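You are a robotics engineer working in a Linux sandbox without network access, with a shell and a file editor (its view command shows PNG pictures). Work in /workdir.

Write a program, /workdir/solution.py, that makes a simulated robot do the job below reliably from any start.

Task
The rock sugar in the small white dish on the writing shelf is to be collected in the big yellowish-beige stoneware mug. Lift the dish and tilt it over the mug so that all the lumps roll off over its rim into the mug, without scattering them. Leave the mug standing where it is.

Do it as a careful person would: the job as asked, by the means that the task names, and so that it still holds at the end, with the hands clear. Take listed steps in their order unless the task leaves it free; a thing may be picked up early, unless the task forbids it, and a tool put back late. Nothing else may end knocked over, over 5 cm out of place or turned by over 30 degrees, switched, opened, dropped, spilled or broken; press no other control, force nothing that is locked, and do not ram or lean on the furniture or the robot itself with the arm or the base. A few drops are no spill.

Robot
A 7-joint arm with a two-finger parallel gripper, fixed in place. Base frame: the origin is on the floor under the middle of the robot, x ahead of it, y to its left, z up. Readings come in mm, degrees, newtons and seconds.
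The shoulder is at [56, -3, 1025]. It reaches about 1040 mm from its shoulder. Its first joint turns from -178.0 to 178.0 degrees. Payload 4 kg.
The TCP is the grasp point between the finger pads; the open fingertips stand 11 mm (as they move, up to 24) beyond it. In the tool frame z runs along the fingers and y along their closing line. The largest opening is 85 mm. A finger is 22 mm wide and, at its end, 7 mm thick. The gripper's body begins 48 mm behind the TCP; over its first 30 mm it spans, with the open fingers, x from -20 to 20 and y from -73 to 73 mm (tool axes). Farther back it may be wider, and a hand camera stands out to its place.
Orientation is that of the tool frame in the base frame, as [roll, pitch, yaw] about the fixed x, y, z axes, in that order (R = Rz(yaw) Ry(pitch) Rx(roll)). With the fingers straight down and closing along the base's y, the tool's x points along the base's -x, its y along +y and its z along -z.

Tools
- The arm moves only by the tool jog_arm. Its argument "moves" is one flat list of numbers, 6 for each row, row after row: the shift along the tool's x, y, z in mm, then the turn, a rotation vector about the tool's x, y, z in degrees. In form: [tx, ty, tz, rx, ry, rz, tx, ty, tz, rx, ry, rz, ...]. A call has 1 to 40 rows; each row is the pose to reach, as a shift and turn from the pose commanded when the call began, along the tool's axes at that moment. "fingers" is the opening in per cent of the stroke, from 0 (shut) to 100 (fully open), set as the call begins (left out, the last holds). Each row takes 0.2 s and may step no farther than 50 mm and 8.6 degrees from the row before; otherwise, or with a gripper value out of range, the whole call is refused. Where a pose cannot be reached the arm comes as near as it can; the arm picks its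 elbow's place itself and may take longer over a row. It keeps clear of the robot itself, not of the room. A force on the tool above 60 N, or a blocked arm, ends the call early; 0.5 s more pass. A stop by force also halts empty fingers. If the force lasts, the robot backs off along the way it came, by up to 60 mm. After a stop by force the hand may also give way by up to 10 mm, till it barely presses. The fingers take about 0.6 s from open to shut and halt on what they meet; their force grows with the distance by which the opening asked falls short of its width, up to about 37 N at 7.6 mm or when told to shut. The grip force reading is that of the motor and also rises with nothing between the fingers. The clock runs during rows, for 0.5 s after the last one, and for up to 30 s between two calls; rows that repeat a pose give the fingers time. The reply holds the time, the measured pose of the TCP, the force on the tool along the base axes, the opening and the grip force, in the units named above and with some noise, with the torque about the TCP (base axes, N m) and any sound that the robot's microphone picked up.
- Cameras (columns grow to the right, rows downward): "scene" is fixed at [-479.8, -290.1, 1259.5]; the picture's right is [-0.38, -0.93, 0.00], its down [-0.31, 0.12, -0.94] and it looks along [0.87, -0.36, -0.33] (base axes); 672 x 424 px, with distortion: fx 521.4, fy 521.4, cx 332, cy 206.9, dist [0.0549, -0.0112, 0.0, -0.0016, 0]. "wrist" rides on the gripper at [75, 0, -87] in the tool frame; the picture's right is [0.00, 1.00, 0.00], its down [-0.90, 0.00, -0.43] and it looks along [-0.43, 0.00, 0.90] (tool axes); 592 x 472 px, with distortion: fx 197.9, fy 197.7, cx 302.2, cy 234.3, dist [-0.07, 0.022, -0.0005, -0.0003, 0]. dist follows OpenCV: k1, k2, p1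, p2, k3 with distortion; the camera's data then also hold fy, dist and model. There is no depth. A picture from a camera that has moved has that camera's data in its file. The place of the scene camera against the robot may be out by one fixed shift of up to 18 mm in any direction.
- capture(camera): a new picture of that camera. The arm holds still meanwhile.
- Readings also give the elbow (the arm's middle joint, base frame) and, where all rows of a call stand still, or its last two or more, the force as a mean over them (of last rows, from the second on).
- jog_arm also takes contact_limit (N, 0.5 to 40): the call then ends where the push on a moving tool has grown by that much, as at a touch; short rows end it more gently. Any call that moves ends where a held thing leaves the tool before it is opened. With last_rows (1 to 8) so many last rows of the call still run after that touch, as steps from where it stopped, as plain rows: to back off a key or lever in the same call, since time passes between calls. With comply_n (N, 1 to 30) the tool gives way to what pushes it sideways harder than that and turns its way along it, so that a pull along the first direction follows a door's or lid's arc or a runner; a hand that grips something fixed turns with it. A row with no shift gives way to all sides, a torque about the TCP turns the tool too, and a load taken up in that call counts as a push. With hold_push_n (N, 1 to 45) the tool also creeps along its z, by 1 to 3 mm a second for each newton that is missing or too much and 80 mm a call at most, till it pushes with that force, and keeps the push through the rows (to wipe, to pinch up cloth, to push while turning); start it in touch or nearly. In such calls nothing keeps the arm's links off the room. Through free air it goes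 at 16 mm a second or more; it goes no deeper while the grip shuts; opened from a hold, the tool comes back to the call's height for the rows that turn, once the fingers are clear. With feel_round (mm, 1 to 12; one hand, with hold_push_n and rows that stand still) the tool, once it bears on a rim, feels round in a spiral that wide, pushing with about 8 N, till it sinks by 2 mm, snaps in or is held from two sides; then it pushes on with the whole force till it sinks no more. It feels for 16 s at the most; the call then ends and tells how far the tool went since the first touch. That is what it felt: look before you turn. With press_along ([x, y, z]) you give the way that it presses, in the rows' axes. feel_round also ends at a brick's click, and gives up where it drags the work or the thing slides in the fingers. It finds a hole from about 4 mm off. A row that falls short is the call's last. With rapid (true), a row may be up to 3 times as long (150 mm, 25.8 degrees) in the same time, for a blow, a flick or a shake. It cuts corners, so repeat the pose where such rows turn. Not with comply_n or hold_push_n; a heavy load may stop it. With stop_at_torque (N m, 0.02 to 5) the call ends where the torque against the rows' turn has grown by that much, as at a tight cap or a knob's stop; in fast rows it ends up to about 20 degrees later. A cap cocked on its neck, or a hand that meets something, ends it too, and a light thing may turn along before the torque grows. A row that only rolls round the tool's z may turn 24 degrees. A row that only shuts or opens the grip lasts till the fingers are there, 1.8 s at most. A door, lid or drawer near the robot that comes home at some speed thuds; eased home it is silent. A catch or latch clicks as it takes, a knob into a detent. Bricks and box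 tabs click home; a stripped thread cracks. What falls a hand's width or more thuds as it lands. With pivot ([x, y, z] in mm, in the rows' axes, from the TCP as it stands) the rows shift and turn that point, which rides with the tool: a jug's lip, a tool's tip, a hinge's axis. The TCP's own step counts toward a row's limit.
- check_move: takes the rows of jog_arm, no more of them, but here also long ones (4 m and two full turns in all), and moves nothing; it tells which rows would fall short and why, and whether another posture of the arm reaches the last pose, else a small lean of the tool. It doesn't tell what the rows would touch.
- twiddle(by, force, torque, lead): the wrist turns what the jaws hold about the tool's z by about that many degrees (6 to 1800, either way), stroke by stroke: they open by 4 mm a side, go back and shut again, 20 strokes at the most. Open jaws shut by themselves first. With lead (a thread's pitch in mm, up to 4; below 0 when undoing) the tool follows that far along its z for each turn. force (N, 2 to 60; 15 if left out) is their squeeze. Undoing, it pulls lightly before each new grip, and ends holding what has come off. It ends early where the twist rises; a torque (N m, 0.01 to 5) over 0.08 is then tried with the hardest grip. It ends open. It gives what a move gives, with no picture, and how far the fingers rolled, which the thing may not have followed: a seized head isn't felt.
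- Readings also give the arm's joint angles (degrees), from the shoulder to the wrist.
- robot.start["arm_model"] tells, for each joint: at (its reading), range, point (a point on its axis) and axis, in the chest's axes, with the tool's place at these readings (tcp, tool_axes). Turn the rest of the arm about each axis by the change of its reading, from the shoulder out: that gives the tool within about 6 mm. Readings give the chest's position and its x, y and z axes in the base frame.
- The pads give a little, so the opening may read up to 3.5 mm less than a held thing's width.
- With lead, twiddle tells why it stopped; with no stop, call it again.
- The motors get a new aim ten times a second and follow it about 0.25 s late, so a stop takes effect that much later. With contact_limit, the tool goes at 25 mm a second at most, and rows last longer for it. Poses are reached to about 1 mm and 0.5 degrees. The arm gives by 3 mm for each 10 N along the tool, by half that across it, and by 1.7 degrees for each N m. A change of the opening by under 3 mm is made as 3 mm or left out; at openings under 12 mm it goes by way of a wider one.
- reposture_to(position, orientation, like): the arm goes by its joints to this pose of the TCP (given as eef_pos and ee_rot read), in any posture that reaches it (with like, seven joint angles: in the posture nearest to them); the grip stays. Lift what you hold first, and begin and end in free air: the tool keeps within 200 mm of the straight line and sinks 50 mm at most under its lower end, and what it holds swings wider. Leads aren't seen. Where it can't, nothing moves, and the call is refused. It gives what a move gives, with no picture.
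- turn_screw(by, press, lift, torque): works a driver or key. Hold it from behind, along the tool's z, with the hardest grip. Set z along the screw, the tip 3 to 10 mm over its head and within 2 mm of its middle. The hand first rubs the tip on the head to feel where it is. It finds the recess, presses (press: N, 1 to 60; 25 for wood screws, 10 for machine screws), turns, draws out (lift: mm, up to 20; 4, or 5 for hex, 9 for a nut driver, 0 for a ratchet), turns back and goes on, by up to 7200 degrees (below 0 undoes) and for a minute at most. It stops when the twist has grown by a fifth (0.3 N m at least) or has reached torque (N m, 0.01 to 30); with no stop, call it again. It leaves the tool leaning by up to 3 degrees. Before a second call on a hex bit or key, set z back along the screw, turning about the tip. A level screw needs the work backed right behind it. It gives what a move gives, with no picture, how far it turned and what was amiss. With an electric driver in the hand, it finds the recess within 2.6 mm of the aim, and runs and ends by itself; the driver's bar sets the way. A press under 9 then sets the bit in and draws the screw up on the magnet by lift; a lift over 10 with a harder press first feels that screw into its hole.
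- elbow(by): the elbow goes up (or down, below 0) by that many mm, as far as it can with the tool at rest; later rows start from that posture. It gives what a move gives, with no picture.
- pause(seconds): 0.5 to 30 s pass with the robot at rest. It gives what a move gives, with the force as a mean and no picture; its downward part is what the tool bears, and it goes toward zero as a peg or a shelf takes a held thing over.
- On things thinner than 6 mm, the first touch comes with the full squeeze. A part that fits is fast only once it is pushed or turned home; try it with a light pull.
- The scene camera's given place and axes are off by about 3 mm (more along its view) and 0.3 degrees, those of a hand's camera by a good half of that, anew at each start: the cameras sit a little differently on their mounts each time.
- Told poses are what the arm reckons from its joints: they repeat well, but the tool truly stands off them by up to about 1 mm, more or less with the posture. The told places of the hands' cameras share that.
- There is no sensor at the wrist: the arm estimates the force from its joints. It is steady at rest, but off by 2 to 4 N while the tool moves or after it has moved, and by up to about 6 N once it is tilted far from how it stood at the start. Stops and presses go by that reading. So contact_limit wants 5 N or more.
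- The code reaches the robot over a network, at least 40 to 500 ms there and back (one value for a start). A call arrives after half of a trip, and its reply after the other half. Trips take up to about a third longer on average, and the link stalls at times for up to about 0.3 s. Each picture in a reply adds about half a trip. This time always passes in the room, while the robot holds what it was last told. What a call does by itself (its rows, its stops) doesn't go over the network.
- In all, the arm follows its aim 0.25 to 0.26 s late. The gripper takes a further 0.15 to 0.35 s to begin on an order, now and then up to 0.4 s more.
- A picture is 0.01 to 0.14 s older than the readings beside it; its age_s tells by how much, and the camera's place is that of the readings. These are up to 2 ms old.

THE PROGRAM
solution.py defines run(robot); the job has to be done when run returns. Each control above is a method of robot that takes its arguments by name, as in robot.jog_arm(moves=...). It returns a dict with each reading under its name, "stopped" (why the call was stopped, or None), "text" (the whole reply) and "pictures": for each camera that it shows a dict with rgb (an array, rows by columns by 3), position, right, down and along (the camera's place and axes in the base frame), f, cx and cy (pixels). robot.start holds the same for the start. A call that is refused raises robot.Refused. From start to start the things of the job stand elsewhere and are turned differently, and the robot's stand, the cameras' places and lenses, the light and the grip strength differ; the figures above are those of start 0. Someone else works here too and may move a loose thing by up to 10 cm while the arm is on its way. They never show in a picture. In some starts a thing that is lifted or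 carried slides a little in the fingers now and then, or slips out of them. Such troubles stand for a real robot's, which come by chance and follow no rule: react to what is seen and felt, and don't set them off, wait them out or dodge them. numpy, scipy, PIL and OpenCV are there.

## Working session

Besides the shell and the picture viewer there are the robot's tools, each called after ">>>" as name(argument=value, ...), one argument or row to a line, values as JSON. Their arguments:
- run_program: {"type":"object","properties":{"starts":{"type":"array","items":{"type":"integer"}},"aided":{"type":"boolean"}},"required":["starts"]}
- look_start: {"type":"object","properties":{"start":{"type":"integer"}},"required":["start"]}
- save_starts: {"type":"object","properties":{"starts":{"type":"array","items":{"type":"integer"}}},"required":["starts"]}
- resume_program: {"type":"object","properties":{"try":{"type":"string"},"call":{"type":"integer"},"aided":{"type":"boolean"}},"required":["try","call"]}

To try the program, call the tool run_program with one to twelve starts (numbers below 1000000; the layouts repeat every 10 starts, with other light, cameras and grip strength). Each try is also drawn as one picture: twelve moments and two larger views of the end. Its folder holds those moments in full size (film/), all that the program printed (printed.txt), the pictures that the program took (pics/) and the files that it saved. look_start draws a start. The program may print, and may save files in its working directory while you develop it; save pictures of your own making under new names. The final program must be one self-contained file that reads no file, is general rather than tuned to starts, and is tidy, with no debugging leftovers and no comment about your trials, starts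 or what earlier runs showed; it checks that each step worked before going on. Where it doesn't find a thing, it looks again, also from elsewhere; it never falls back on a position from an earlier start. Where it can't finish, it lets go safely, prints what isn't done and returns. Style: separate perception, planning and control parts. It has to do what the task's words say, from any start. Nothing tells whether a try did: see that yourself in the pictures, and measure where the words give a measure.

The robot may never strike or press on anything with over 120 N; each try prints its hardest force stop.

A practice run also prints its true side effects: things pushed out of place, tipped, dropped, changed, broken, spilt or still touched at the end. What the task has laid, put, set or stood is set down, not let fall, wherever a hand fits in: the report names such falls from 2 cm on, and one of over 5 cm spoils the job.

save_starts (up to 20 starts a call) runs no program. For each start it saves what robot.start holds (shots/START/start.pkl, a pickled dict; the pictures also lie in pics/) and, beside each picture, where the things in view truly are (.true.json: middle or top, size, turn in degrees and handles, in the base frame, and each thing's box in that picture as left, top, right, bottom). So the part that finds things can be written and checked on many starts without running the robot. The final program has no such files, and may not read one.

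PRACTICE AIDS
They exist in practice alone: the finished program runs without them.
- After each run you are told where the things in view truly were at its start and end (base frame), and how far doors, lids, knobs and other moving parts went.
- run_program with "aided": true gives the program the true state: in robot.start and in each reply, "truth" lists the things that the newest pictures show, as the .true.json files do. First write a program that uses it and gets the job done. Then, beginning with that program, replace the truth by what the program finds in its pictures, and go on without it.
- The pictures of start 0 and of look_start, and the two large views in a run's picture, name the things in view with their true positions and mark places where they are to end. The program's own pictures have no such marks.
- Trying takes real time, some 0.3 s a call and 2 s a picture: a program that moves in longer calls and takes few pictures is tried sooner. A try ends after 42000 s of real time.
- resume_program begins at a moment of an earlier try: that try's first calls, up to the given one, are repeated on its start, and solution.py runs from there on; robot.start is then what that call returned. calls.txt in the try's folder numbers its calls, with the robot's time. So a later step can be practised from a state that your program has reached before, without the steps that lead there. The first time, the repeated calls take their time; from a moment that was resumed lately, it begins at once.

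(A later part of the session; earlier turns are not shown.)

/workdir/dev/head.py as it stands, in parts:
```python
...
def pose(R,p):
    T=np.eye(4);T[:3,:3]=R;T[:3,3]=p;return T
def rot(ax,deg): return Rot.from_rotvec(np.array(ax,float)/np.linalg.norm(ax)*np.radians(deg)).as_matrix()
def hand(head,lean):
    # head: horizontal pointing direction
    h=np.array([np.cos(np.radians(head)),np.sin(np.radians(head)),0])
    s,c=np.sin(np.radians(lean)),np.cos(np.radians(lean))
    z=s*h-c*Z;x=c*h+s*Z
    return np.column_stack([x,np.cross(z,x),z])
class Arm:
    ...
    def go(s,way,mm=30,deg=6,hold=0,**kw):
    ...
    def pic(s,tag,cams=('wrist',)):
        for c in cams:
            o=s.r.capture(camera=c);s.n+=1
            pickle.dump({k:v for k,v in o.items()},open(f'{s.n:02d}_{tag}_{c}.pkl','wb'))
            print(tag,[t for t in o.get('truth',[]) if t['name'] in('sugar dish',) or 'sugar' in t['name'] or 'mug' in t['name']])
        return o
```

View /workdir/dev/v/a.png

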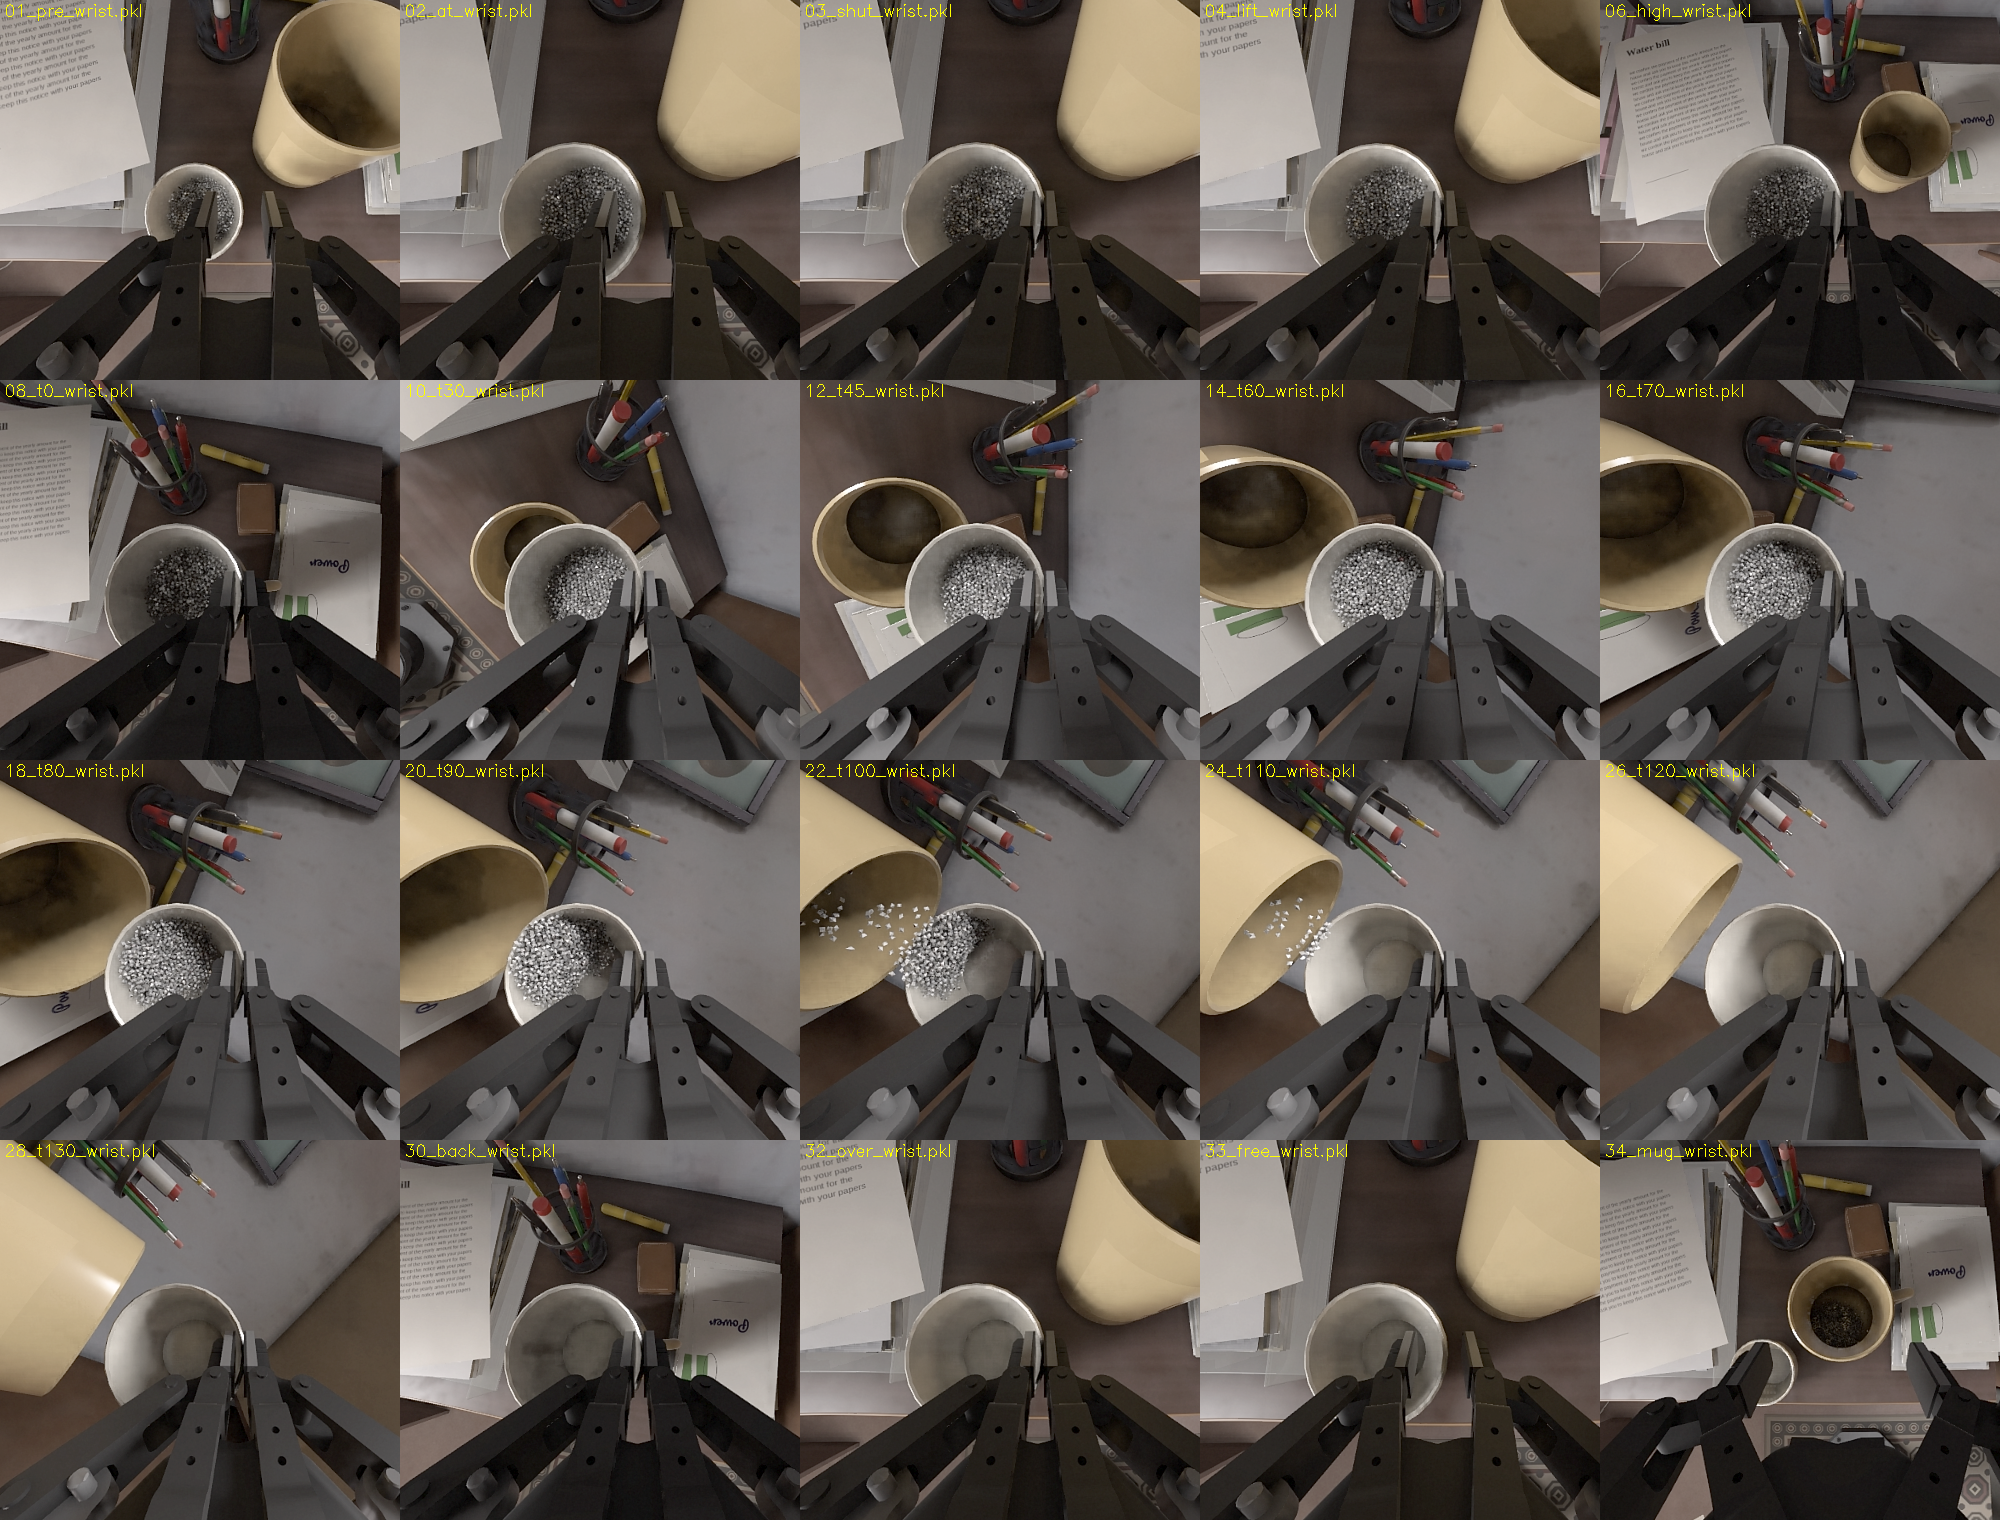

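View /workdir/dev/v/b.png

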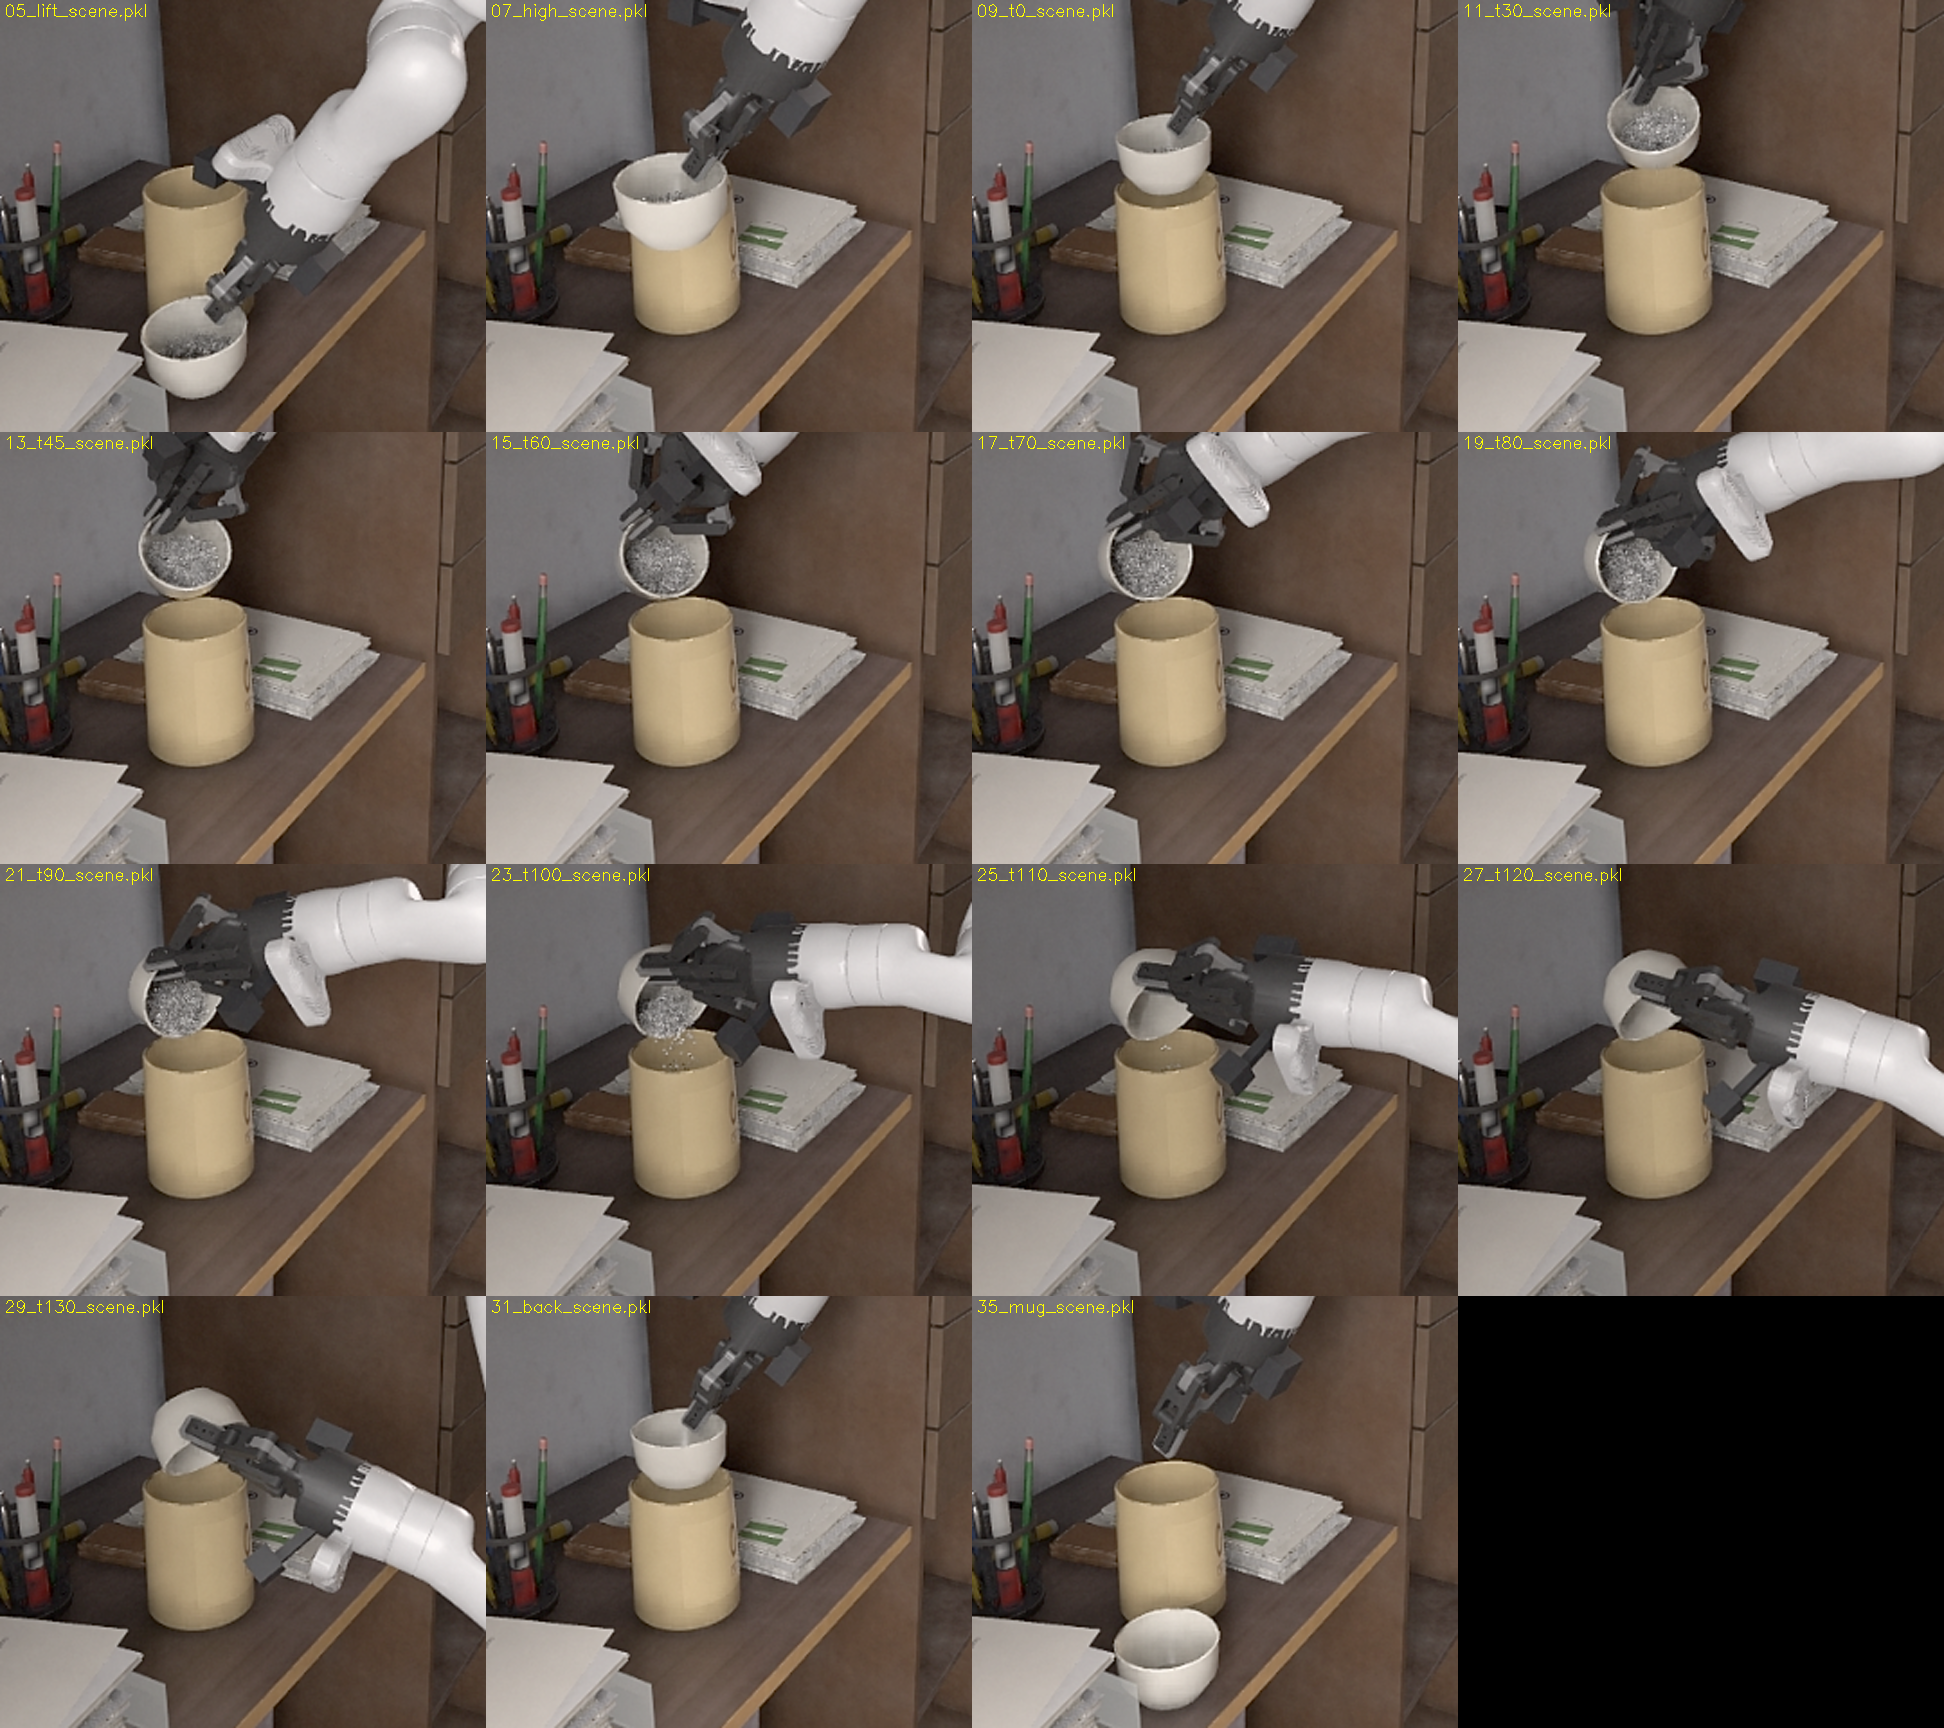

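```bash
cd /workdir; cat > dev/exp2.py <<'E'
def run(robot):
    a=Arm(robot)
    S={}
    def see(tag,cams=('wrist',)):
        o=a.pic(tag,cams)
        for t in o['truth']:
            if t['name']=='sugar dish':
                S['dish']=np.array(t['centre'])+[0,0,25];S['t']=t
                T=a.T();print('   INHAND',(T[:3,:3].T@(np.array(t['centre'])-T[:3,3])).round(1))
            if t['name']=='stoneware mug':
                y=np.radians(t['yaw']);S['mug']=np.array([t['centre'][0]-17*np.cos(y),t['centre'][1]-17*np.sin(y),855])
    th={t['name']:t for t in robot.start['truth']}
    mid=(np.array(th['sugar dish']['centre'])+th['stoneware mug']['centre'])/2
    a.go([pose(hand(-90,35),[mid[0]-60,mid[1]+170,1010])]);see('s1')
    a.go([pose(hand(-90,35),[mid[0]+60,mid[1]+130,930])]);see('s2')
    phi=35;lipaz=-30
    R=hand(-90,phi)
    up=lambda T,h:pose(T[:3,:3],T[:3,3]+Z*h)
    for k in range(3):
        dish=S['dish']
        G=pose(R,dish+np.array([-41.5,-7.5,-15])-24*R[:,2])
        a.go([up(G,100)],fingers=35);see('pre')
        if np.linalg.norm(S['dish']-dish)<3:break
    print('REL',S['mug']-dish)
    if np.linalg.norm((S['mug']-dish)[:2]-[-110,-80])>25: 
        see('moved',('scene',));return
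    a.go([up(G,45)],mm=20);see('low')
    if np.linalg.norm(S['dish']-dish)>3:return
    a.go([G],mm=10,hold=1)
    a.go([G],hold=5,fingers=0)
    if not a.go([up(G,20)],mm=5):see('lost');return
    see('lift')
    if not a.go([up(G,160)],mm=15):see('lost');return
    see('high');mug=S['mug']
    inhand=np.linalg.inv(pose(rot(Z,lipaz),dish))@G
    aa=np.linspace(0,2*np.pi,72);prof=np.concatenate([np.stack([r*np.cos(aa),r*np.sin(aa),0*aa+z],1) for r,z in[(45,0),(43,-25),(27,-50)]])
    def at(t):
        R=rot([0,1,0],t);b=-(R@inhand[:3,2])
        R=rot(Z,100-np.degrees(np.arctan2(b[1],b[0])))@R
        u=np.cross(R[:,1],Z)
        lip=R@[43,0,0]
        p=mug+u*np.interp(t,[0,30,55,100,130],[43,15,-12,-12,0])-lip*[1,1,0]
        p[2]=mug[2]+12-(prof@R.T)[:,2].min()
        return pose(R,p)@inhand
    if not a.go([at(0)],mm=15,deg=4):see('lost');return
    t0=0
    for t in [50,80,120]:
        if not a.go([at(x) for x in np.arange(t0+2.5,t+.1,2.5)],mm=15,deg=4,hold=3):see('lost');return
        t0=t
        see(f't{t}')
    if not a.go([at(x) for x in np.arange(115,-1,-5)],mm=25,deg=7):see('lost');return
    if not a.go([up(G,160),up(G,20)],mm=20):see('lost');return
    see('over')
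    a.go([up(G,-1)],mm=4,hold=1)
    a.go([a.T()],hold=4,fingers=35)
    a.go([up(G,60),up(G,160)],mm=20)
    a.go([pose(hand(-90,30),mug+[0,60,70])],fingers=100);see('mug')
    print(' '*2000)
E
cat dev/head.py dev/exp2.py > solution.py
```

```text
(no output)
```

>>> run_program(
  starts=[0,1,3,4,5,6,7,8,9,10,11,12],
  aided=true,
)

```text
start 0: the program ran to its end; ended at 67 s after 29 calls; force stops 0; side effects: none; picture: runs/004_start0/film.png
truly, at the start (base frame, mm): sugar dish middle [200.0, -620.0, 745.0], turned -90.0 degrees; stoneware mug middle [74.0, -704.0, 787.0], turned -165.0 degrees
truly, at the end (base frame, mm): sugar dish middle [199.0, -622.0, 745.0], turned -91.0 degrees; stoneware mug middle [74.0, -704.0, 787.0], turned -165.0 degrees; pencil middle [148.0, -834.0, 809.0], turned -29.0 degrees; marker pen middle [177.0, -833.0, 791.0], turned 17.0 degrees; pen middle [200.0, -836.0, 795.0], turned -152.0 degrees; pen middle [151.0, -865.0, 795.0], turned 29.0 degrees; envelope middle [-79.0, -755.0, 742.0], turned 7.0 degrees; envelope middle [-80.0, -753.0, 741.0], turned 1.0 degrees; pencil middle [203.0, -865.0, 809.0], turned 150.0 degrees; booklet middle [-77.0, -754.0, 737.0], turned 1.0 degrees; booklet middle [-71.0, -750.0, 729.0], turned -3.0 degrees; pen pot middle [175.0, -850.0, 769.0], turned -90.0 degrees; envelope middle [-79.0, -754.0, 732.0], turned 7.0 degrees; pen middle [174.0, -878.0, 795.0], turned 91.0 degrees; booklet middle [-70.0, -755.0, 722.0], turned 0.0 degrees; wallet middle [50.0, -840.0, 729.0], turned -80.0 degrees
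.01] | grip_width: 85.1 | finger_force: 0.1 | joint angles: [-92.3, 33.8, -9.2, 92.2, 17.2, 25.2, -17.6] | elbow: [45.0, -233.0, 1375.1]
mug [{'name': 'sugar dish', 'centre': [199.0, -622.0, 745.0], 'size': [90.0, 88.0, 50.0], 'yaw': -91.0, 'tilt': 0, 'foot_top_z': [720.0, 770.0]}, {'name': 'stoneware mug', 'centre': [74.0, -704.0, 787.0], 'size': [141.0, 108.0, 135.0], 'yaw': -165.0, 'tilt': 0, 'foot_top_z': [720.0, 855.0], 'handles': [[13.0, -721.0, 797.0]]}]
   INHAND [-105.  -109.2  146.4]

start 1: the program ran to its end; ended at 61 s after 29 calls; force stops 0; side effects: none; picture: runs/004_start1/film.png
truly, at the start (base frame, mm): sugar dish middle [250.0, -670.0, 745.0], turned -90.0 degrees; stoneware mug middle [124.0, -754.0, 787.0], turned -165.0 degrees; crumpled wrapper middle [-368.0, -641.0, 1151.0], turned 180.0 degrees
truly, at the end (base frame, mm): sugar dish middle [238.0, -701.0, 745.0], turned -118.0 degrees; stoneware mug middle [124.0, -754.0, 787.0], turned -165.0 degrees; pencil middle [198.0, -884.0, 809.0], turned -29.0 degrees; marker pen middle [227.0, -883.0, 791.0], turned 17.0 degrees; pen middle [250.0, -886.0, 795.0], turned -152.0 degrees; pen middle [201.0, -915.0, 795.0], turned 29.0 degrees; envelope middle [-29.0, -805.0, 742.0], turned 7.0 degrees; envelope middle [-30.0, -803.0, 741.0], turned 1.0 degrees; booklet middle [-27.0, -804.0, 737.0], turned 1.0 degrees; pencil middle [253.0, -915.0, 809.0], turned 150.0 degrees; booklet middle [-21.0, -800.0, 729.0], turned -3.0 degrees; pen pot middle [225.0, -900.0, 769.0], turned -90.0 degrees; envelope middle [-29.0, -804.0, 732.0], turned 7.0 degrees; booklet middle [-20.0, -805.0, 722.0], turned 0.0 degrees; pen middle [224.0, -928.0, 795.0], turned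 91.0 degrees; wallet middle [100.0, -890.0, 729.0], turned -80.0 degrees
.11] | grip_width: 85.2 | finger_force: 0.1 | joint angles: [-89.3, 40.5, -13.7, 79.8, 25.4, 32.8, -26.7] | elbow: [58.2, -271.8, 1345.9]
mug [{'name': 'sugar dish', 'centre': [238.0, -701.0, 745.0], 'size': [90.0, 88.0, 50.0], 'yaw': -118.0, 'tilt': 0, 'foot_top_z': [720.0, 770.0]}, {'name': 'stoneware mug', 'centre': [124.0, -754.0, 787.0], 'size': [141.0, 108.0, 135.0], 'yaw': -165.0, 'tilt': 0, 'foot_top_z': [720.0, 855.0], 'handles': [[63.0, -771.0, 797.0]]}]
   INHAND [-79.7 -98.7 161.5]

start 3: the program ran to its end; ended at 60 s after 29 calls; force stops 0; side effects: none; picture: runs/004_start3/film.png
truly, at the start (base frame, mm): sugar dish middle [200.0, -620.0, 745.0], turned -90.0 degrees; stoneware mug middle [74.0, -704.0, 787.0], turned -165.0 degrees; crumpled wrapper middle [-418.0, -591.0, 1151.0], turned 180.0 degrees
truly, at the end (base frame, mm): sugar dish middle [198.0, -622.0, 745.0], turned -93.0 degrees; stoneware mug middle [74.0, -704.0, 787.0], turned -165.0 degrees; pencil middle [148.0, -834.0, 809.0], turned -29.0 degrees; marker pen middle [177.0, -833.0, 791.0], turned 17.0 degrees; pen middle [200.0, -836.0, 795.0], turned -152.0 degrees; pen middle [151.0, -865.0, 795.0], turned 29.0 degrees; envelope middle [-79.0, -755.0, 742.0], turned 7.0 degrees; envelope middle [-80.0, -753.0, 741.0], turned 1.0 degrees; booklet middle [-77.0, -754.0, 737.0], turned 1.0 degrees; pencil middle [203.0, -865.0, 809.0], turned 150.0 degrees; booklet middle [-71.0, -750.0, 729.0], turned -3.0 degrees; pen pot middle [175.0, -850.0, 769.0], turned -90.0 degrees; envelope middle [-79.0, -754.0, 732.0], turned 7.0 degrees; pen middle [174.0, -878.0,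 795.0], turned 91.0 degrees; booklet middle [-70.0, -755.0, 722.0], turned 0.0 degrees; wallet middle [50.0, -840.0, 729.0], turned -80.0 degrees
0.0] | grip_width: 85.2 | finger_force: 0.1 | joint angles: [-92.7, 33.8, -9.2, 92.4, 15.9, 24.6, -16.4] | elbow: [44.0, -233.0, 1374.9]
mug [{'name': 'sugar dish', 'centre': [198.0, -622.0, 745.0], 'size': [90.0, 88.0, 50.0], 'yaw': -93.0, 'tilt': 0, 'foot_top_z': [720.0, 770.0]}, {'name': 'stoneware mug', 'centre': [74.0, -704.0, 787.0], 'size': [141.0, 108.0, 135.0], 'yaw': -165.0, 'tilt': 0, 'foot_top_z': [720.0, 855.0], 'handles': [[13.0, -721.0, 797.0]]}]
   INHAND [-106.  -106.7  146.7]

start 4: the program ran to its end; ended at 55 s after 29 calls; force stops 0; side effects: none; picture: runs/004_start4/film.png
truly, at the start (base frame, mm): sugar dish middle [250.0, -670.0, 745.0], turned -90.0 degrees; stoneware mug middle [124.0, -754.0, 787.0], turned -165.0 degrees
truly, at the end (base frame, mm): sugar dish middle [248.0, -671.0, 745.0], turned -91.0 degrees; stoneware mug middle [124.0, -754.0, 787.0], turned -165.0 degrees; pencil middle [198.0, -884.0, 809.0], turned -29.0 degrees; marker pen middle [228.0, -883.0, 791.0], turned 17.0 degrees; pen middle [250.0, -886.0, 795.0], turned -152.0 degrees; pen middle [201.0, -915.0, 795.0], turned 29.0 degrees; envelope middle [-29.0, -805.0, 742.0], turned 7.0 degrees; envelope middle [-30.0, -803.0, 741.0], turned 1.0 degrees; pencil middle [253.0, -915.0, 809.0], turned 150.0 degrees; booklet middle [-26.0, -804.0, 737.0], turned 1.0 degrees; booklet middle [-21.0, -800.0, 729.0], turned -3.0 degrees; pen pot middle [226.0, -900.0, 769.0], turned -90.0 degrees; envelope middle [-29.0, -804.0, 732.0], turned 7.0 degrees; pen middle [224.0, -928.0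, 795.0], turned 91.0 degrees; wallet middle [100.0, -890.0, 729.0], turned -80.0 degrees; booklet middle [-20.0, -805.0, 722.0], turned 0.0 degrees
31] | grip_width: 85.2 | finger_force: 0.1 | joint angles: [-86.1, 40.1, -8.1, 79.9, 18.3, 31.6, -21.8] | elbow: [73.1, -269.9, 1347.0]
mug [{'name': 'sugar dish', 'centre': [248.0, -671.0, 745.0], 'size': [90.0, 88.0, 50.0], 'yaw': -91.0, 'tilt': 0, 'foot_top_z': [720.0, 770.0]}, {'name': 'stoneware mug', 'centre': [124.0, -754.0, 787.0], 'size': [141.0, 108.0, 135.0], 'yaw': -165.0, 'tilt': 0, 'foot_top_z': [720.0, 855.0], 'handles': [[63.0, -771.0, 797.0]]}]
   INHAND [-106.6 -107.1  145.7]

start 5: the program ran to its end; ended at 57 s after 29 calls; force stops 0; side effects: none; picture: runs/004_start5/film.png
truly, at the start (base frame, mm): sugar dish middle [200.0, -670.0, 745.0], turned -90.0 degrees; stoneware mug middle [74.0, -754.0, 787.0], turned -165.0 degrees; crumpled wrapper middle [-418.0, -641.0, 1151.0], turned 180.0 degrees
truly, at the end (base frame, mm): sugar dish middle [198.0, -670.0, 745.0], turned -90.0 degrees; stoneware mug middle [74.0, -754.0, 787.0], turned -165.0 degrees; pencil middle [148.0, -884.0, 809.0], turned -29.0 degrees; marker pen middle [177.0, -883.0, 791.0], turned 17.0 degrees; pen middle [200.0, -886.0, 795.0], turned -152.0 degrees; pen middle [151.0, -915.0, 795.0], turned 29.0 degrees; envelope middle [-79.0, -805.0, 742.0], turned 7.0 degrees; envelope middle [-80.0, -803.0, 741.0], turned 1.0 degrees; booklet middle [-77.0, -804.0, 737.0], turned 1.0 degrees; pencil middle [203.0, -915.0, 809.0], turned 150.0 degrees; booklet middle [-71.0, -800.0, 729.0], turned -3.0 degrees; pen pot middle [175.0, -900.0, 769.0], turned -90.0 degrees; envelope middle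 [-79.0, -804.0, 732.0], turned 7.0 degrees; booklet middle [-70.0, -805.0, 722.0], turned 0.0 degrees; pen middle [174.0, -928.0, 795.0], turned 91.0 degrees; wallet middle [50.0, -890.0, 729.0], turned -80.0 degrees
.28] | grip_width: 85.3 | finger_force: 0.1 | joint angles: [-99.3, 41.1, -21.5, 80.9, 29.3, 32.3, -24.6] | elbow: [9.9, -271.0, 1342.9]
mug [{'name': 'sugar dish', 'centre': [198.0, -670.0, 745.0], 'size': [90.0, 88.0, 50.0], 'yaw': -90.0, 'tilt': 0, 'foot_top_z': [720.0, 770.0]}, {'name': 'stoneware mug', 'centre': [74.0, -754.0, 787.0], 'size': [141.0, 108.0, 135.0], 'yaw': -165.0, 'tilt': 0, 'foot_top_z': [720.0, 855.0], 'handles': [[13.0, -771.0, 797.0]]}]
   INHAND [-107.2 -106.5  145.7]

start 6: the program ran to its end; ended at 55 s after 29 calls; force stops 0; side effects: none; picture: runs/004_start6/film.png
truly, at the start (base frame, mm): sugar dish middle [200.0, -620.0, 745.0], turned -90.0 degrees; stoneware mug middle [74.0, -704.0, 787.0], turned -165.0 degrees; crumpled wrapper middle [-418.0, -591.0, 1151.0], turned 180.0 degrees
truly, at the end (base frame, mm): sugar dish middle [199.0, -628.0, 745.0], turned -93.0 degrees; stoneware mug middle [74.0, -704.0, 787.0], turned -165.0 degrees; pencil middle [148.0, -834.0, 809.0], turned -29.0 degrees; marker pen middle [177.0, -833.0, 791.0], turned 17.0 degrees; pen middle [200.0, -836.0, 795.0], turned -152.0 degrees; pen middle [151.0, -865.0, 795.0], turned 29.0 degrees; envelope middle [-79.0, -755.0, 742.0], turned 7.0 degrees; envelope middle [-80.0, -753.0, 741.0], turned 1.0 degrees; pencil middle [203.0, -865.0, 809.0], turned 150.0 degrees; booklet middle [-77.0, -754.0, 737.0], turned 1.0 degrees; booklet middle [-71.0, -750.0, 729.0], turned -3.0 degrees; pen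 pot middle [175.0, -850.0, 769.0], turned -90.0 degrees; envelope middle [-79.0, -754.0, 732.0], turned 7.0 degrees; pen middle [174.0, -878.0, 795.0], turned 91.0 degrees; booklet middle [-70.0, -755.0, 722.0], turned 0.0 degrees; wallet middle [50.0, -840.0, 729.0], turned -80.0 degrees
41] | grip_width: 85.2 | finger_force: 0.0 | joint angles: [-99.5, 35.1, -20.0, 92.1, 29.9, 26.8, -27.4] | elbow: [15.0, -236.1, 1370.1]
mug [{'name': 'sugar dish', 'centre': [199.0, -628.0, 745.0], 'size': [90.0, 88.0, 50.0], 'yaw': -93.0, 'tilt': 0, 'foot_top_z': [720.0, 770.0]}, {'name': 'stoneware mug', 'centre': [74.0, -704.0, 787.0], 'size': [141.0, 108.0, 135.0], 'yaw': -165.0, 'tilt': 0, 'foot_top_z': [720.0, 855.0], 'handles': [[13.0, -721.0, 797.0]]}]
   INHAND [-100.  -107.8  150.2]

start 7: the program ran to its end; ended at 53 s after 29 calls; force stops 0; side effects: none; picture: runs/004_start7/film.png
truly, at the start (base frame, mm): sugar dish middle [250.0, -670.0, 745.0], turned -90.0 degrees; stoneware mug middle [124.0, -754.0, 787.0], turned -165.0 degrees; crumpled wrapper middle [-368.0, -641.0, 1151.0], turned -180.0 degrees
truly, at the end (base frame, mm): sugar dish middle [247.0, -671.0, 745.0], turned -90.0 degrees; stoneware mug middle [124.0, -755.0, 787.0], turned -165.0 degrees; pencil middle [198.0, -884.0, 809.0], turned -29.0 degrees; marker pen middle [228.0, -883.0, 791.0], turned 17.0 degrees; pen middle [250.0, -886.0, 795.0], turned -152.0 degrees; pen middle [201.0, -915.0, 795.0], turned 29.0 degrees; envelope middle [-29.0, -805.0, 742.0], turned 7.0 degrees; envelope middle [-30.0, -803.0, 741.0], turned 1.0 degrees; booklet middle [-26.0, -804.0, 737.0], turned 1.0 degrees; pencil middle [253.0, -915.0, 809.0], turned 150.0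 degrees; booklet middle [-21.0, -800.0, 729.0], turned -3.0 degrees; pen pot middle [226.0, -900.0, 769.0], turned -90.0 degrees; envelope middle [-29.0, -804.0, 732.0], turned 7.0 degrees; booklet middle [-20.0, -805.0, 722.0], turned 0.0 degrees; pen middle [224.0, -928.0, 795.0], turned 91.0 degrees; wallet middle [100.0, -890.0, 729.0], turned -80.0 degrees
grip_width: 85.1 | finger_force: 0.0 | joint angles: [-111.0, 85.8, -113.2, 78.7, 115.8, 96.2, -51.9] | elbow: [-103.0, -385.9, 1061.0]
mug [{'name': 'sugar dish', 'centre': [247.0, -671.0, 745.0], 'size': [90.0, 88.0, 50.0], 'yaw': -90.0, 'tilt': 0, 'foot_top_z': [720.0, 770.0]}, {'name': 'stoneware mug', 'centre': [124.0, -755.0, 787.0], 'size': [141.0, 108.0, 135.0], 'yaw': -165.0, 'tilt': 0, 'foot_top_z': [720.0, 855.0], 'handles': [[63.0, -771.0, 797.0]]}]
   INHAND [-106.4 -107.4  146. ]

start 8: the program ran to its end; ended at 57 s after 29 calls; force stops 0; side effects: none; picture: runs/004_start8/film.png
truly, at the start (base frame, mm): sugar dish middle [200.0, -670.0, 745.0], turned -90.0 degrees; stoneware mug middle [74.0, -754.0, 787.0], turned -165.0 degrees
truly, at the end (base frame, mm): sugar dish middle [198.0, -681.0, 745.0], turned -93.0 degrees; stoneware mug middle [74.0, -754.0, 787.0], turned -165.0 degrees; pencil middle [148.0, -884.0, 809.0], turned -29.0 degrees; marker pen middle [177.0, -883.0, 791.0], turned 17.0 degrees; pen middle [200.0, -886.0, 795.0], turned -152.0 degrees; pen middle [151.0, -915.0, 795.0], turned 29.0 degrees; envelope middle [-79.0, -805.0, 742.0], turned 7.0 degrees; envelope middle [-80.0, -803.0, 741.0], turned 1.0 degrees; pencil middle [203.0, -915.0, 809.0], turned 150.0 degrees; booklet middle [-77.0, -804.0, 737.0], turned 1.0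 degrees; booklet middle [-71.0, -800.0, 729.0], turned -3.0 degrees; pen pot middle [175.0, -900.0, 769.0], turned -90.0 degrees; envelope middle [-79.0, -804.0, 732.0], turned 7.0 degrees; pen middle [174.0, -928.0, 795.0], turned 91.0 degrees; booklet middle [-70.0, -805.0, 722.0], turned 0.0 degrees; wallet middle [50.0, -890.0, 729.0], turned -80.0 degrees
23] | grip_width: 85.2 | finger_force: 0.0 | joint angles: [-94.5, 40.1, -13.3, 80.7, 19.9, 31.4, -17.9] | elbow: [32.8, -268.2, 1347.9]
mug [{'name': 'sugar dish', 'centre': [198.0, -681.0, 745.0], 'size': [90.0, 88.0, 50.0], 'yaw': -93.0, 'tilt': 0, 'foot_top_z': [720.0, 770.0]}, {'name': 'stoneware mug', 'centre': [74.0, -754.0, 787.0], 'size': [141.0, 108.0, 135.0], 'yaw': -165.0, 'tilt': 0, 'foot_top_z': [720.0, 855.0], 'handles': [[13.0, -771.0, 797.0]]}]
   INHAND [ -96.1 -107.   151.5]

start 9: the program ran to its end; ended at 57 s after 29 calls; force stops 0; side effects: none; picture: runs/004_start9/film.png
truly, at the start (base frame, mm): sugar dish middle [200.0, -620.0, 745.0], turned -90.0 degrees; stoneware mug middle [74.0, -704.0, 787.0], turned -165.0 degrees
truly, at the end (base frame, mm): sugar dish middle [198.0, -629.0, 745.0], turned -92.0 degrees; stoneware mug middle [74.0, -704.0, 787.0], turned -165.0 degrees; pencil middle [148.0, -834.0, 809.0], turned -29.0 degrees; marker pen middle [177.0, -833.0, 791.0], turned 17.0 degrees; pen middle [200.0, -836.0, 795.0], turned -152.0 degrees; pen middle [151.0, -865.0, 795.0], turned 29.0 degrees; envelope middle [-79.0, -755.0, 742.0], turned 7.0 degrees; envelope middle [-80.0, -753.0, 741.0], turned 1.0 degrees; pencil middle [203.0, -865.0, 809.0], turned 150.0 degrees; booklet middle [-77.0, -754.0, 737.0], turned 1.0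 degrees; booklet middle [-71.0, -750.0, 729.0], turned -3.0 degrees; pen pot middle [175.0, -850.0, 769.0], turned -90.0 degrees; envelope middle [-79.0, -754.0, 732.0], turned 7.0 degrees; pen middle [174.0, -878.0, 795.0], turned 91.0 degrees; booklet middle [-70.0, -755.0, 722.0], turned 0.0 degrees; wallet middle [50.0, -840.0, 729.0], turned -80.0 degrees
.0] | grip_width: 85.1 | finger_force: 0.0 | joint angles: [-99.2, 35.0, -20.0, 92.2, 31.0, 27.0, -28.7] | elbow: [15.9, -236.0, 1370.8]
mug [{'name': 'sugar dish', 'centre': [198.0, -629.0, 745.0], 'size': [90.0, 88.0, 50.0], 'yaw': -92.0, 'tilt': 0, 'foot_top_z': [720.0, 770.0]}, {'name': 'stoneware mug', 'centre': [74.0, -704.0, 787.0], 'size': [141.0, 108.0, 135.0], 'yaw': -165.0, 'tilt': 0, 'foot_top_z': [720.0, 855.0], 'handles': [[13.0, -721.0, 797.0]]}]
   INHAND [ -99.7 -107.9  150. ]

start 10: the program ran to its end; ended at 16 s after 14 calls; force stops 0; side effects: none; picture: runs/004_start10/film.png
truly, at the start (base frame, mm): sugar dish middle [200.0, -620.0, 745.0], turned -90.0 degrees; stoneware mug middle [74.0, -704.0, 787.0], turned -165.0 degrees; crumpled wrapper middle [-418.0, -591.0, 1151.0], turned 180.0 degrees
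truly, at the end (base frame, mm): sugar dish middle [167.0, -617.0, 745.0], turned -104.0 degrees; stoneware mug middle [74.0, -704.0, 787.0], turned -165.0 degrees; pencil middle [148.0, -834.0, 809.0], turned -29.0 degrees; marker pen middle [177.0, -833.0, 791.0], turned 17.0 degrees; pen middle [200.0, -836.0, 795.0], turned -152.0 degrees; pen middle [151.0, -865.0, 795.0], turned 29.0 degrees; pencil middle [203.0, -865.0, 809.0], turned 150.0 degrees; pen pot middle [175.0, -850.0, 769.0], turned -90.0 degrees; booklet middle [369.0, -757.0, 786.0], turned -173.0 degrees; booklet middle [370.0, -759.0, 782.0], turned -173.0 degrees; pen middle [174.0, -878.0, 795.0], turned 91.0 degrees; letter middle [380.0, -770.0, 789.0], its own corners [[434.0, -596.0, 789.0], [234.0, -661.0, 789.0], [326.0, -944.0, 786.0], [525.0, -879.0, 785.0]], 100% lying open; wallet middle [50.0, -840.0, 729.0], turned -80.0 degrees; booklet middle [384.0, -760.0, 763.0], turned -179.0 degrees; booklet middle [388.0, -764.0, 774.0], turned -180.0 degrees; magazine middle [385.0, -761.0, 754.0], turned 178.0 degrees
 -35.0, -90.2] | ft_force: [-0.7, 1.2, -0.5] | moment: [0.12, -0.07, 0.09] | grip_width: 29.5 | finger_force: 0.1 | joint angles: [-68.2, 41.9, 14.0, 106.5, 38.5, -2.4, -53.3] | elbow: [159.9, -263.9, 1337.1]
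low [{'name': 'sugar dish', 'centre': [200.0, -620.0, 745.0], 'size': [90.0, 88.0, 50.0], 'yaw': -90.0, 'tilt': 0, 'foot_top_z': [720.0, 770.0]}, {'name': 'stoneware mug', 'centre': [74.0, -704.0, 787.0], 'size': [141.0, 108.0, 135.0], 'yaw': -165.0, 'tilt': 0, 'foot_top_z': [720.0, 855.0], 'handles': [[13.0, -721.0, 797.0]]}]
   INHAND [-38.1 -40.3  65.8]
time: 10.3 | eef_pos: [157.5, -613.5, 773.9] | ee_rot: [-179.8, -35.3, -90.2] | ft_force: [-0.1, 1.0, 1.1] | moment: [-0.04, -0.03, -0.05] | grip_width: 29.5 | finger_force: 0.0 | joint angles: [-63.5, 48.7, 21.1, 107.6, 34.5, -10.8, -53.0] | elbow: [196.1, -287.1, 1300.9]
time: 12.0 | eef_pos: [159.5, -613.5, 775.7] | ee_rot: [-179.9, -35.1, -90.0] | ft_force: [-1.0, 0.7, 2.7] | mean force: [-1.37, 0.92, 2.14] | moment: [0.15, -0.36, 0.0] | grip_width: 6.1 | finger_force: 35.8 | joint angles: [-63.6, 48.3, 20.6, 107.3, 34.7, -9.8, -53.1] | elbow: [195.0, -286.0, 1303.3]
time: 13.6 | eef_pos: [158.3, -614.3, 794.1] | ee_rot: [179.7, -34.6, -89.8] | ft_force: [-0.9, -0.3, -2.4] | moment: [0.14, -0.01, 0.04] | grip_width: 3.2 | finger_force: 32.5 | joint angles: [-65.8, 45.5, 17.3, 106.5, 36.3, -5.5, -52.7] | elbow: [178.0, -277.1, 1318.0]
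lift [{'name': 'sugar dish', 'centre': [198.0, -622.0, 748.0], 'size': [90.0, 88.0, 50.0], 'yaw': -91.0, 'tilt': 6, 'foot_top_z': [718.0, 778.0]}, {'name': 'stoneware mug', 'centre': [74.0, -704.0, 787.0], 'size': [141.0, 108.0, 135.0], 'yaw': -165.0, 'tilt': 0, 'foot_top_z': [720.0, 855.0], 'handles': [[13.0, -721.0, 797.0]]}]
   INHAND [-19.7 -39.9  42.2]
time: 15.4 | eef_pos: [157.7, -612.8, 880.9] | ee_rot: [-180.0, -34.7, -90.0] | ft_force: [-1.1, 1.0, -1.1] | moment: [-0.08, 0.0, 0.1] | grip_width: 0.0 | finger_force: 29.6 | joint angles: [-76.1, 34.6, 2.1, 103.9, 38.6, 9.4, -48.9] | elbow: [112.0, -233.0, 1371.1] | stopped in row 7: the held thing left the tool; the commanded pose is now the measured one
lost [{'name': 'sugar dish', 'centre': [167.0, -617.0, 745.0], 'size': [90.0, 88.0, 50.0], 'yaw': -104.0, 'tilt': 0, 'foot_top_z': [720.0, 770.0]}, {'name': 'stoneware mug', 'centre': [74.0, -704.0, 787.0], 'size': [141.0, 108.0, 135.0], 'yaw': -165.0, 'tilt': 0, 'foot_top_z': [720.0, 855.0], 'handles': [[13.0, -721.0, 797.0]]}]
   INHAND [-73.9  -9.3 114.1]

start 11: the program ran to its end; ended at 61 s after 29 calls; force stops 0; side effects: none; picture: runs/004_start11/film.png
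truly, at the start (base frame, mm): sugar dish middle [250.0, -670.0, 745.0], turned -90.0 degrees; stoneware mug middle [124.0, -754.0, 787.0], turned -165.0 degrees; crumpled wrapper middle [-368.0, -641.0, 1151.0], turned 180.0 degrees
truly, at the end (base frame, mm): sugar dish middle [247.0, -674.0, 745.0], turned -92.0 degrees; stoneware mug middle [124.0, -754.0, 787.0], turned -165.0 degrees; pencil middle [198.0, -884.0, 809.0], turned -29.0 degrees; marker pen middle [227.0, -883.0, 791.0], turned 17.0 degrees; pen middle [250.0, -886.0, 795.0], turned -152.0 degrees; pen middle [201.0, -915.0, 795.0], turned 29.0 degrees; envelope middle [-29.0, -805.0, 742.0], turned 7.0 degrees; envelope middle [-30.0, -803.0, 741.0], turned 1.0 degrees; booklet middle [-27.0, -804.0, 737.0], turned 1.0 degrees; pencil middle [253.0, -915.0, 809.0], turned 150.0 degrees; booklet middle [-21.0, -800.0, 729.0], turned -3.0 degrees; pen pot middle [225.0, -900.0, 769.0], turned -90.0 degrees; envelope middle [-29.0, -804.0, 732.0], turned 7.0 degrees; pen middle [224.0, -928.0, 795.0], turned 91.0 degrees; booklet middle [-20.0, -805.0, 722.0], turned 0.0 degrees; wallet middle [100.0, -890.0, 729.0], turned -80.0 degrees
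3] | grip_width: 85.2 | finger_force: 0.1 | joint angles: [-90.4, 41.0, -15.8, 79.4, 27.5, 33.6, -28.5] | elbow: [51.9, -275.0, 1344.2]
mug [{'name': 'sugar dish', 'centre': [247.0, -674.0, 745.0], 'size': [90.0, 88.0, 50.0], 'yaw': -92.0, 'tilt': 0, 'foot_top_z': [720.0, 770.0]}, {'name': 'stoneware mug', 'centre': [124.0, -754.0, 787.0], 'size': [141.0, 108.0, 135.0], 'yaw': -165.0, 'tilt': 0, 'foot_top_z': [720.0, 855.0], 'handles': [[63.0, -771.0, 797.0]]}]
   INHAND [-103.1 -107.   147.5]

start 12: the program ran to its end; ended at 55 s after 29 calls; force stops 0; side effects: none; picture: runs/004_start12/film.png
truly, at the start (base frame, mm): sugar dish middle [200.0, -670.0, 745.0], turned -90.0 degrees; stoneware mug middle [74.0, -754.0, 787.0], turned -165.0 degrees
truly, at the end (base frame, mm): sugar dish middle [197.0, -684.0, 745.0], turned -93.0 degrees; stoneware mug middle [74.0, -754.0, 787.0], turned -165.0 degrees; pencil middle [148.0, -884.0, 809.0], turned -29.0 degrees; marker pen middle [177.0, -883.0, 791.0], turned 17.0 degrees; pen middle [200.0, -886.0, 795.0], turned -152.0 degrees; pen middle [151.0, -915.0, 795.0], turned 29.0 degrees; envelope middle [-79.0, -805.0, 742.0], turned 7.0 degrees; envelope middle [-80.0, -803.0, 741.0], turned 1.0 degrees; pencil middle [203.0, -915.0, 809.0], turned 150.0 degrees; booklet middle [-77.0, -804.0, 737.0], turned 1.0 degrees; booklet middle [-71.0, -800.0, 729.0], turned -3.0 degrees; pen pot middle [175.0, -900.0, 769.0], turned -90.0 degrees; envelope middle [-79.0, -804.0, 732.0], turned 7.0 degrees; pen middle [174.0, -928.0, 795.0], turned 91.0 degrees; booklet middle [-70.0, -805.0, 722.0], turned 0.0 degrees; wallet middle [50.0, -890.0, 729.0], turned -80.0 degrees
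 -0.02] | grip_width: 85.2 | finger_force: 0.1 | joint angles: [-86.9, 39.0, 0.0, 81.2, 3.2, 30.1, -5.5] | elbow: [69.1, -265.0, 1352.0]
mug [{'name': 'sugar dish', 'centre': [197.0, -684.0, 745.0], 'size': [90.0, 88.0, 50.0], 'yaw': -93.0, 'tilt': 0, 'foot_top_z': [720.0, 770.0]}, {'name': 'stoneware mug', 'centre': [74.0, -754.0, 787.0], 'size': [141.0, 108.0, 135.0], 'yaw': -165.0, 'tilt': 0, 'foot_top_z': [720.0, 855.0], 'handles': [[13.0, -771.0, 797.0]]}]
   INHAND [ -94.1 -106.2  153.9]
```

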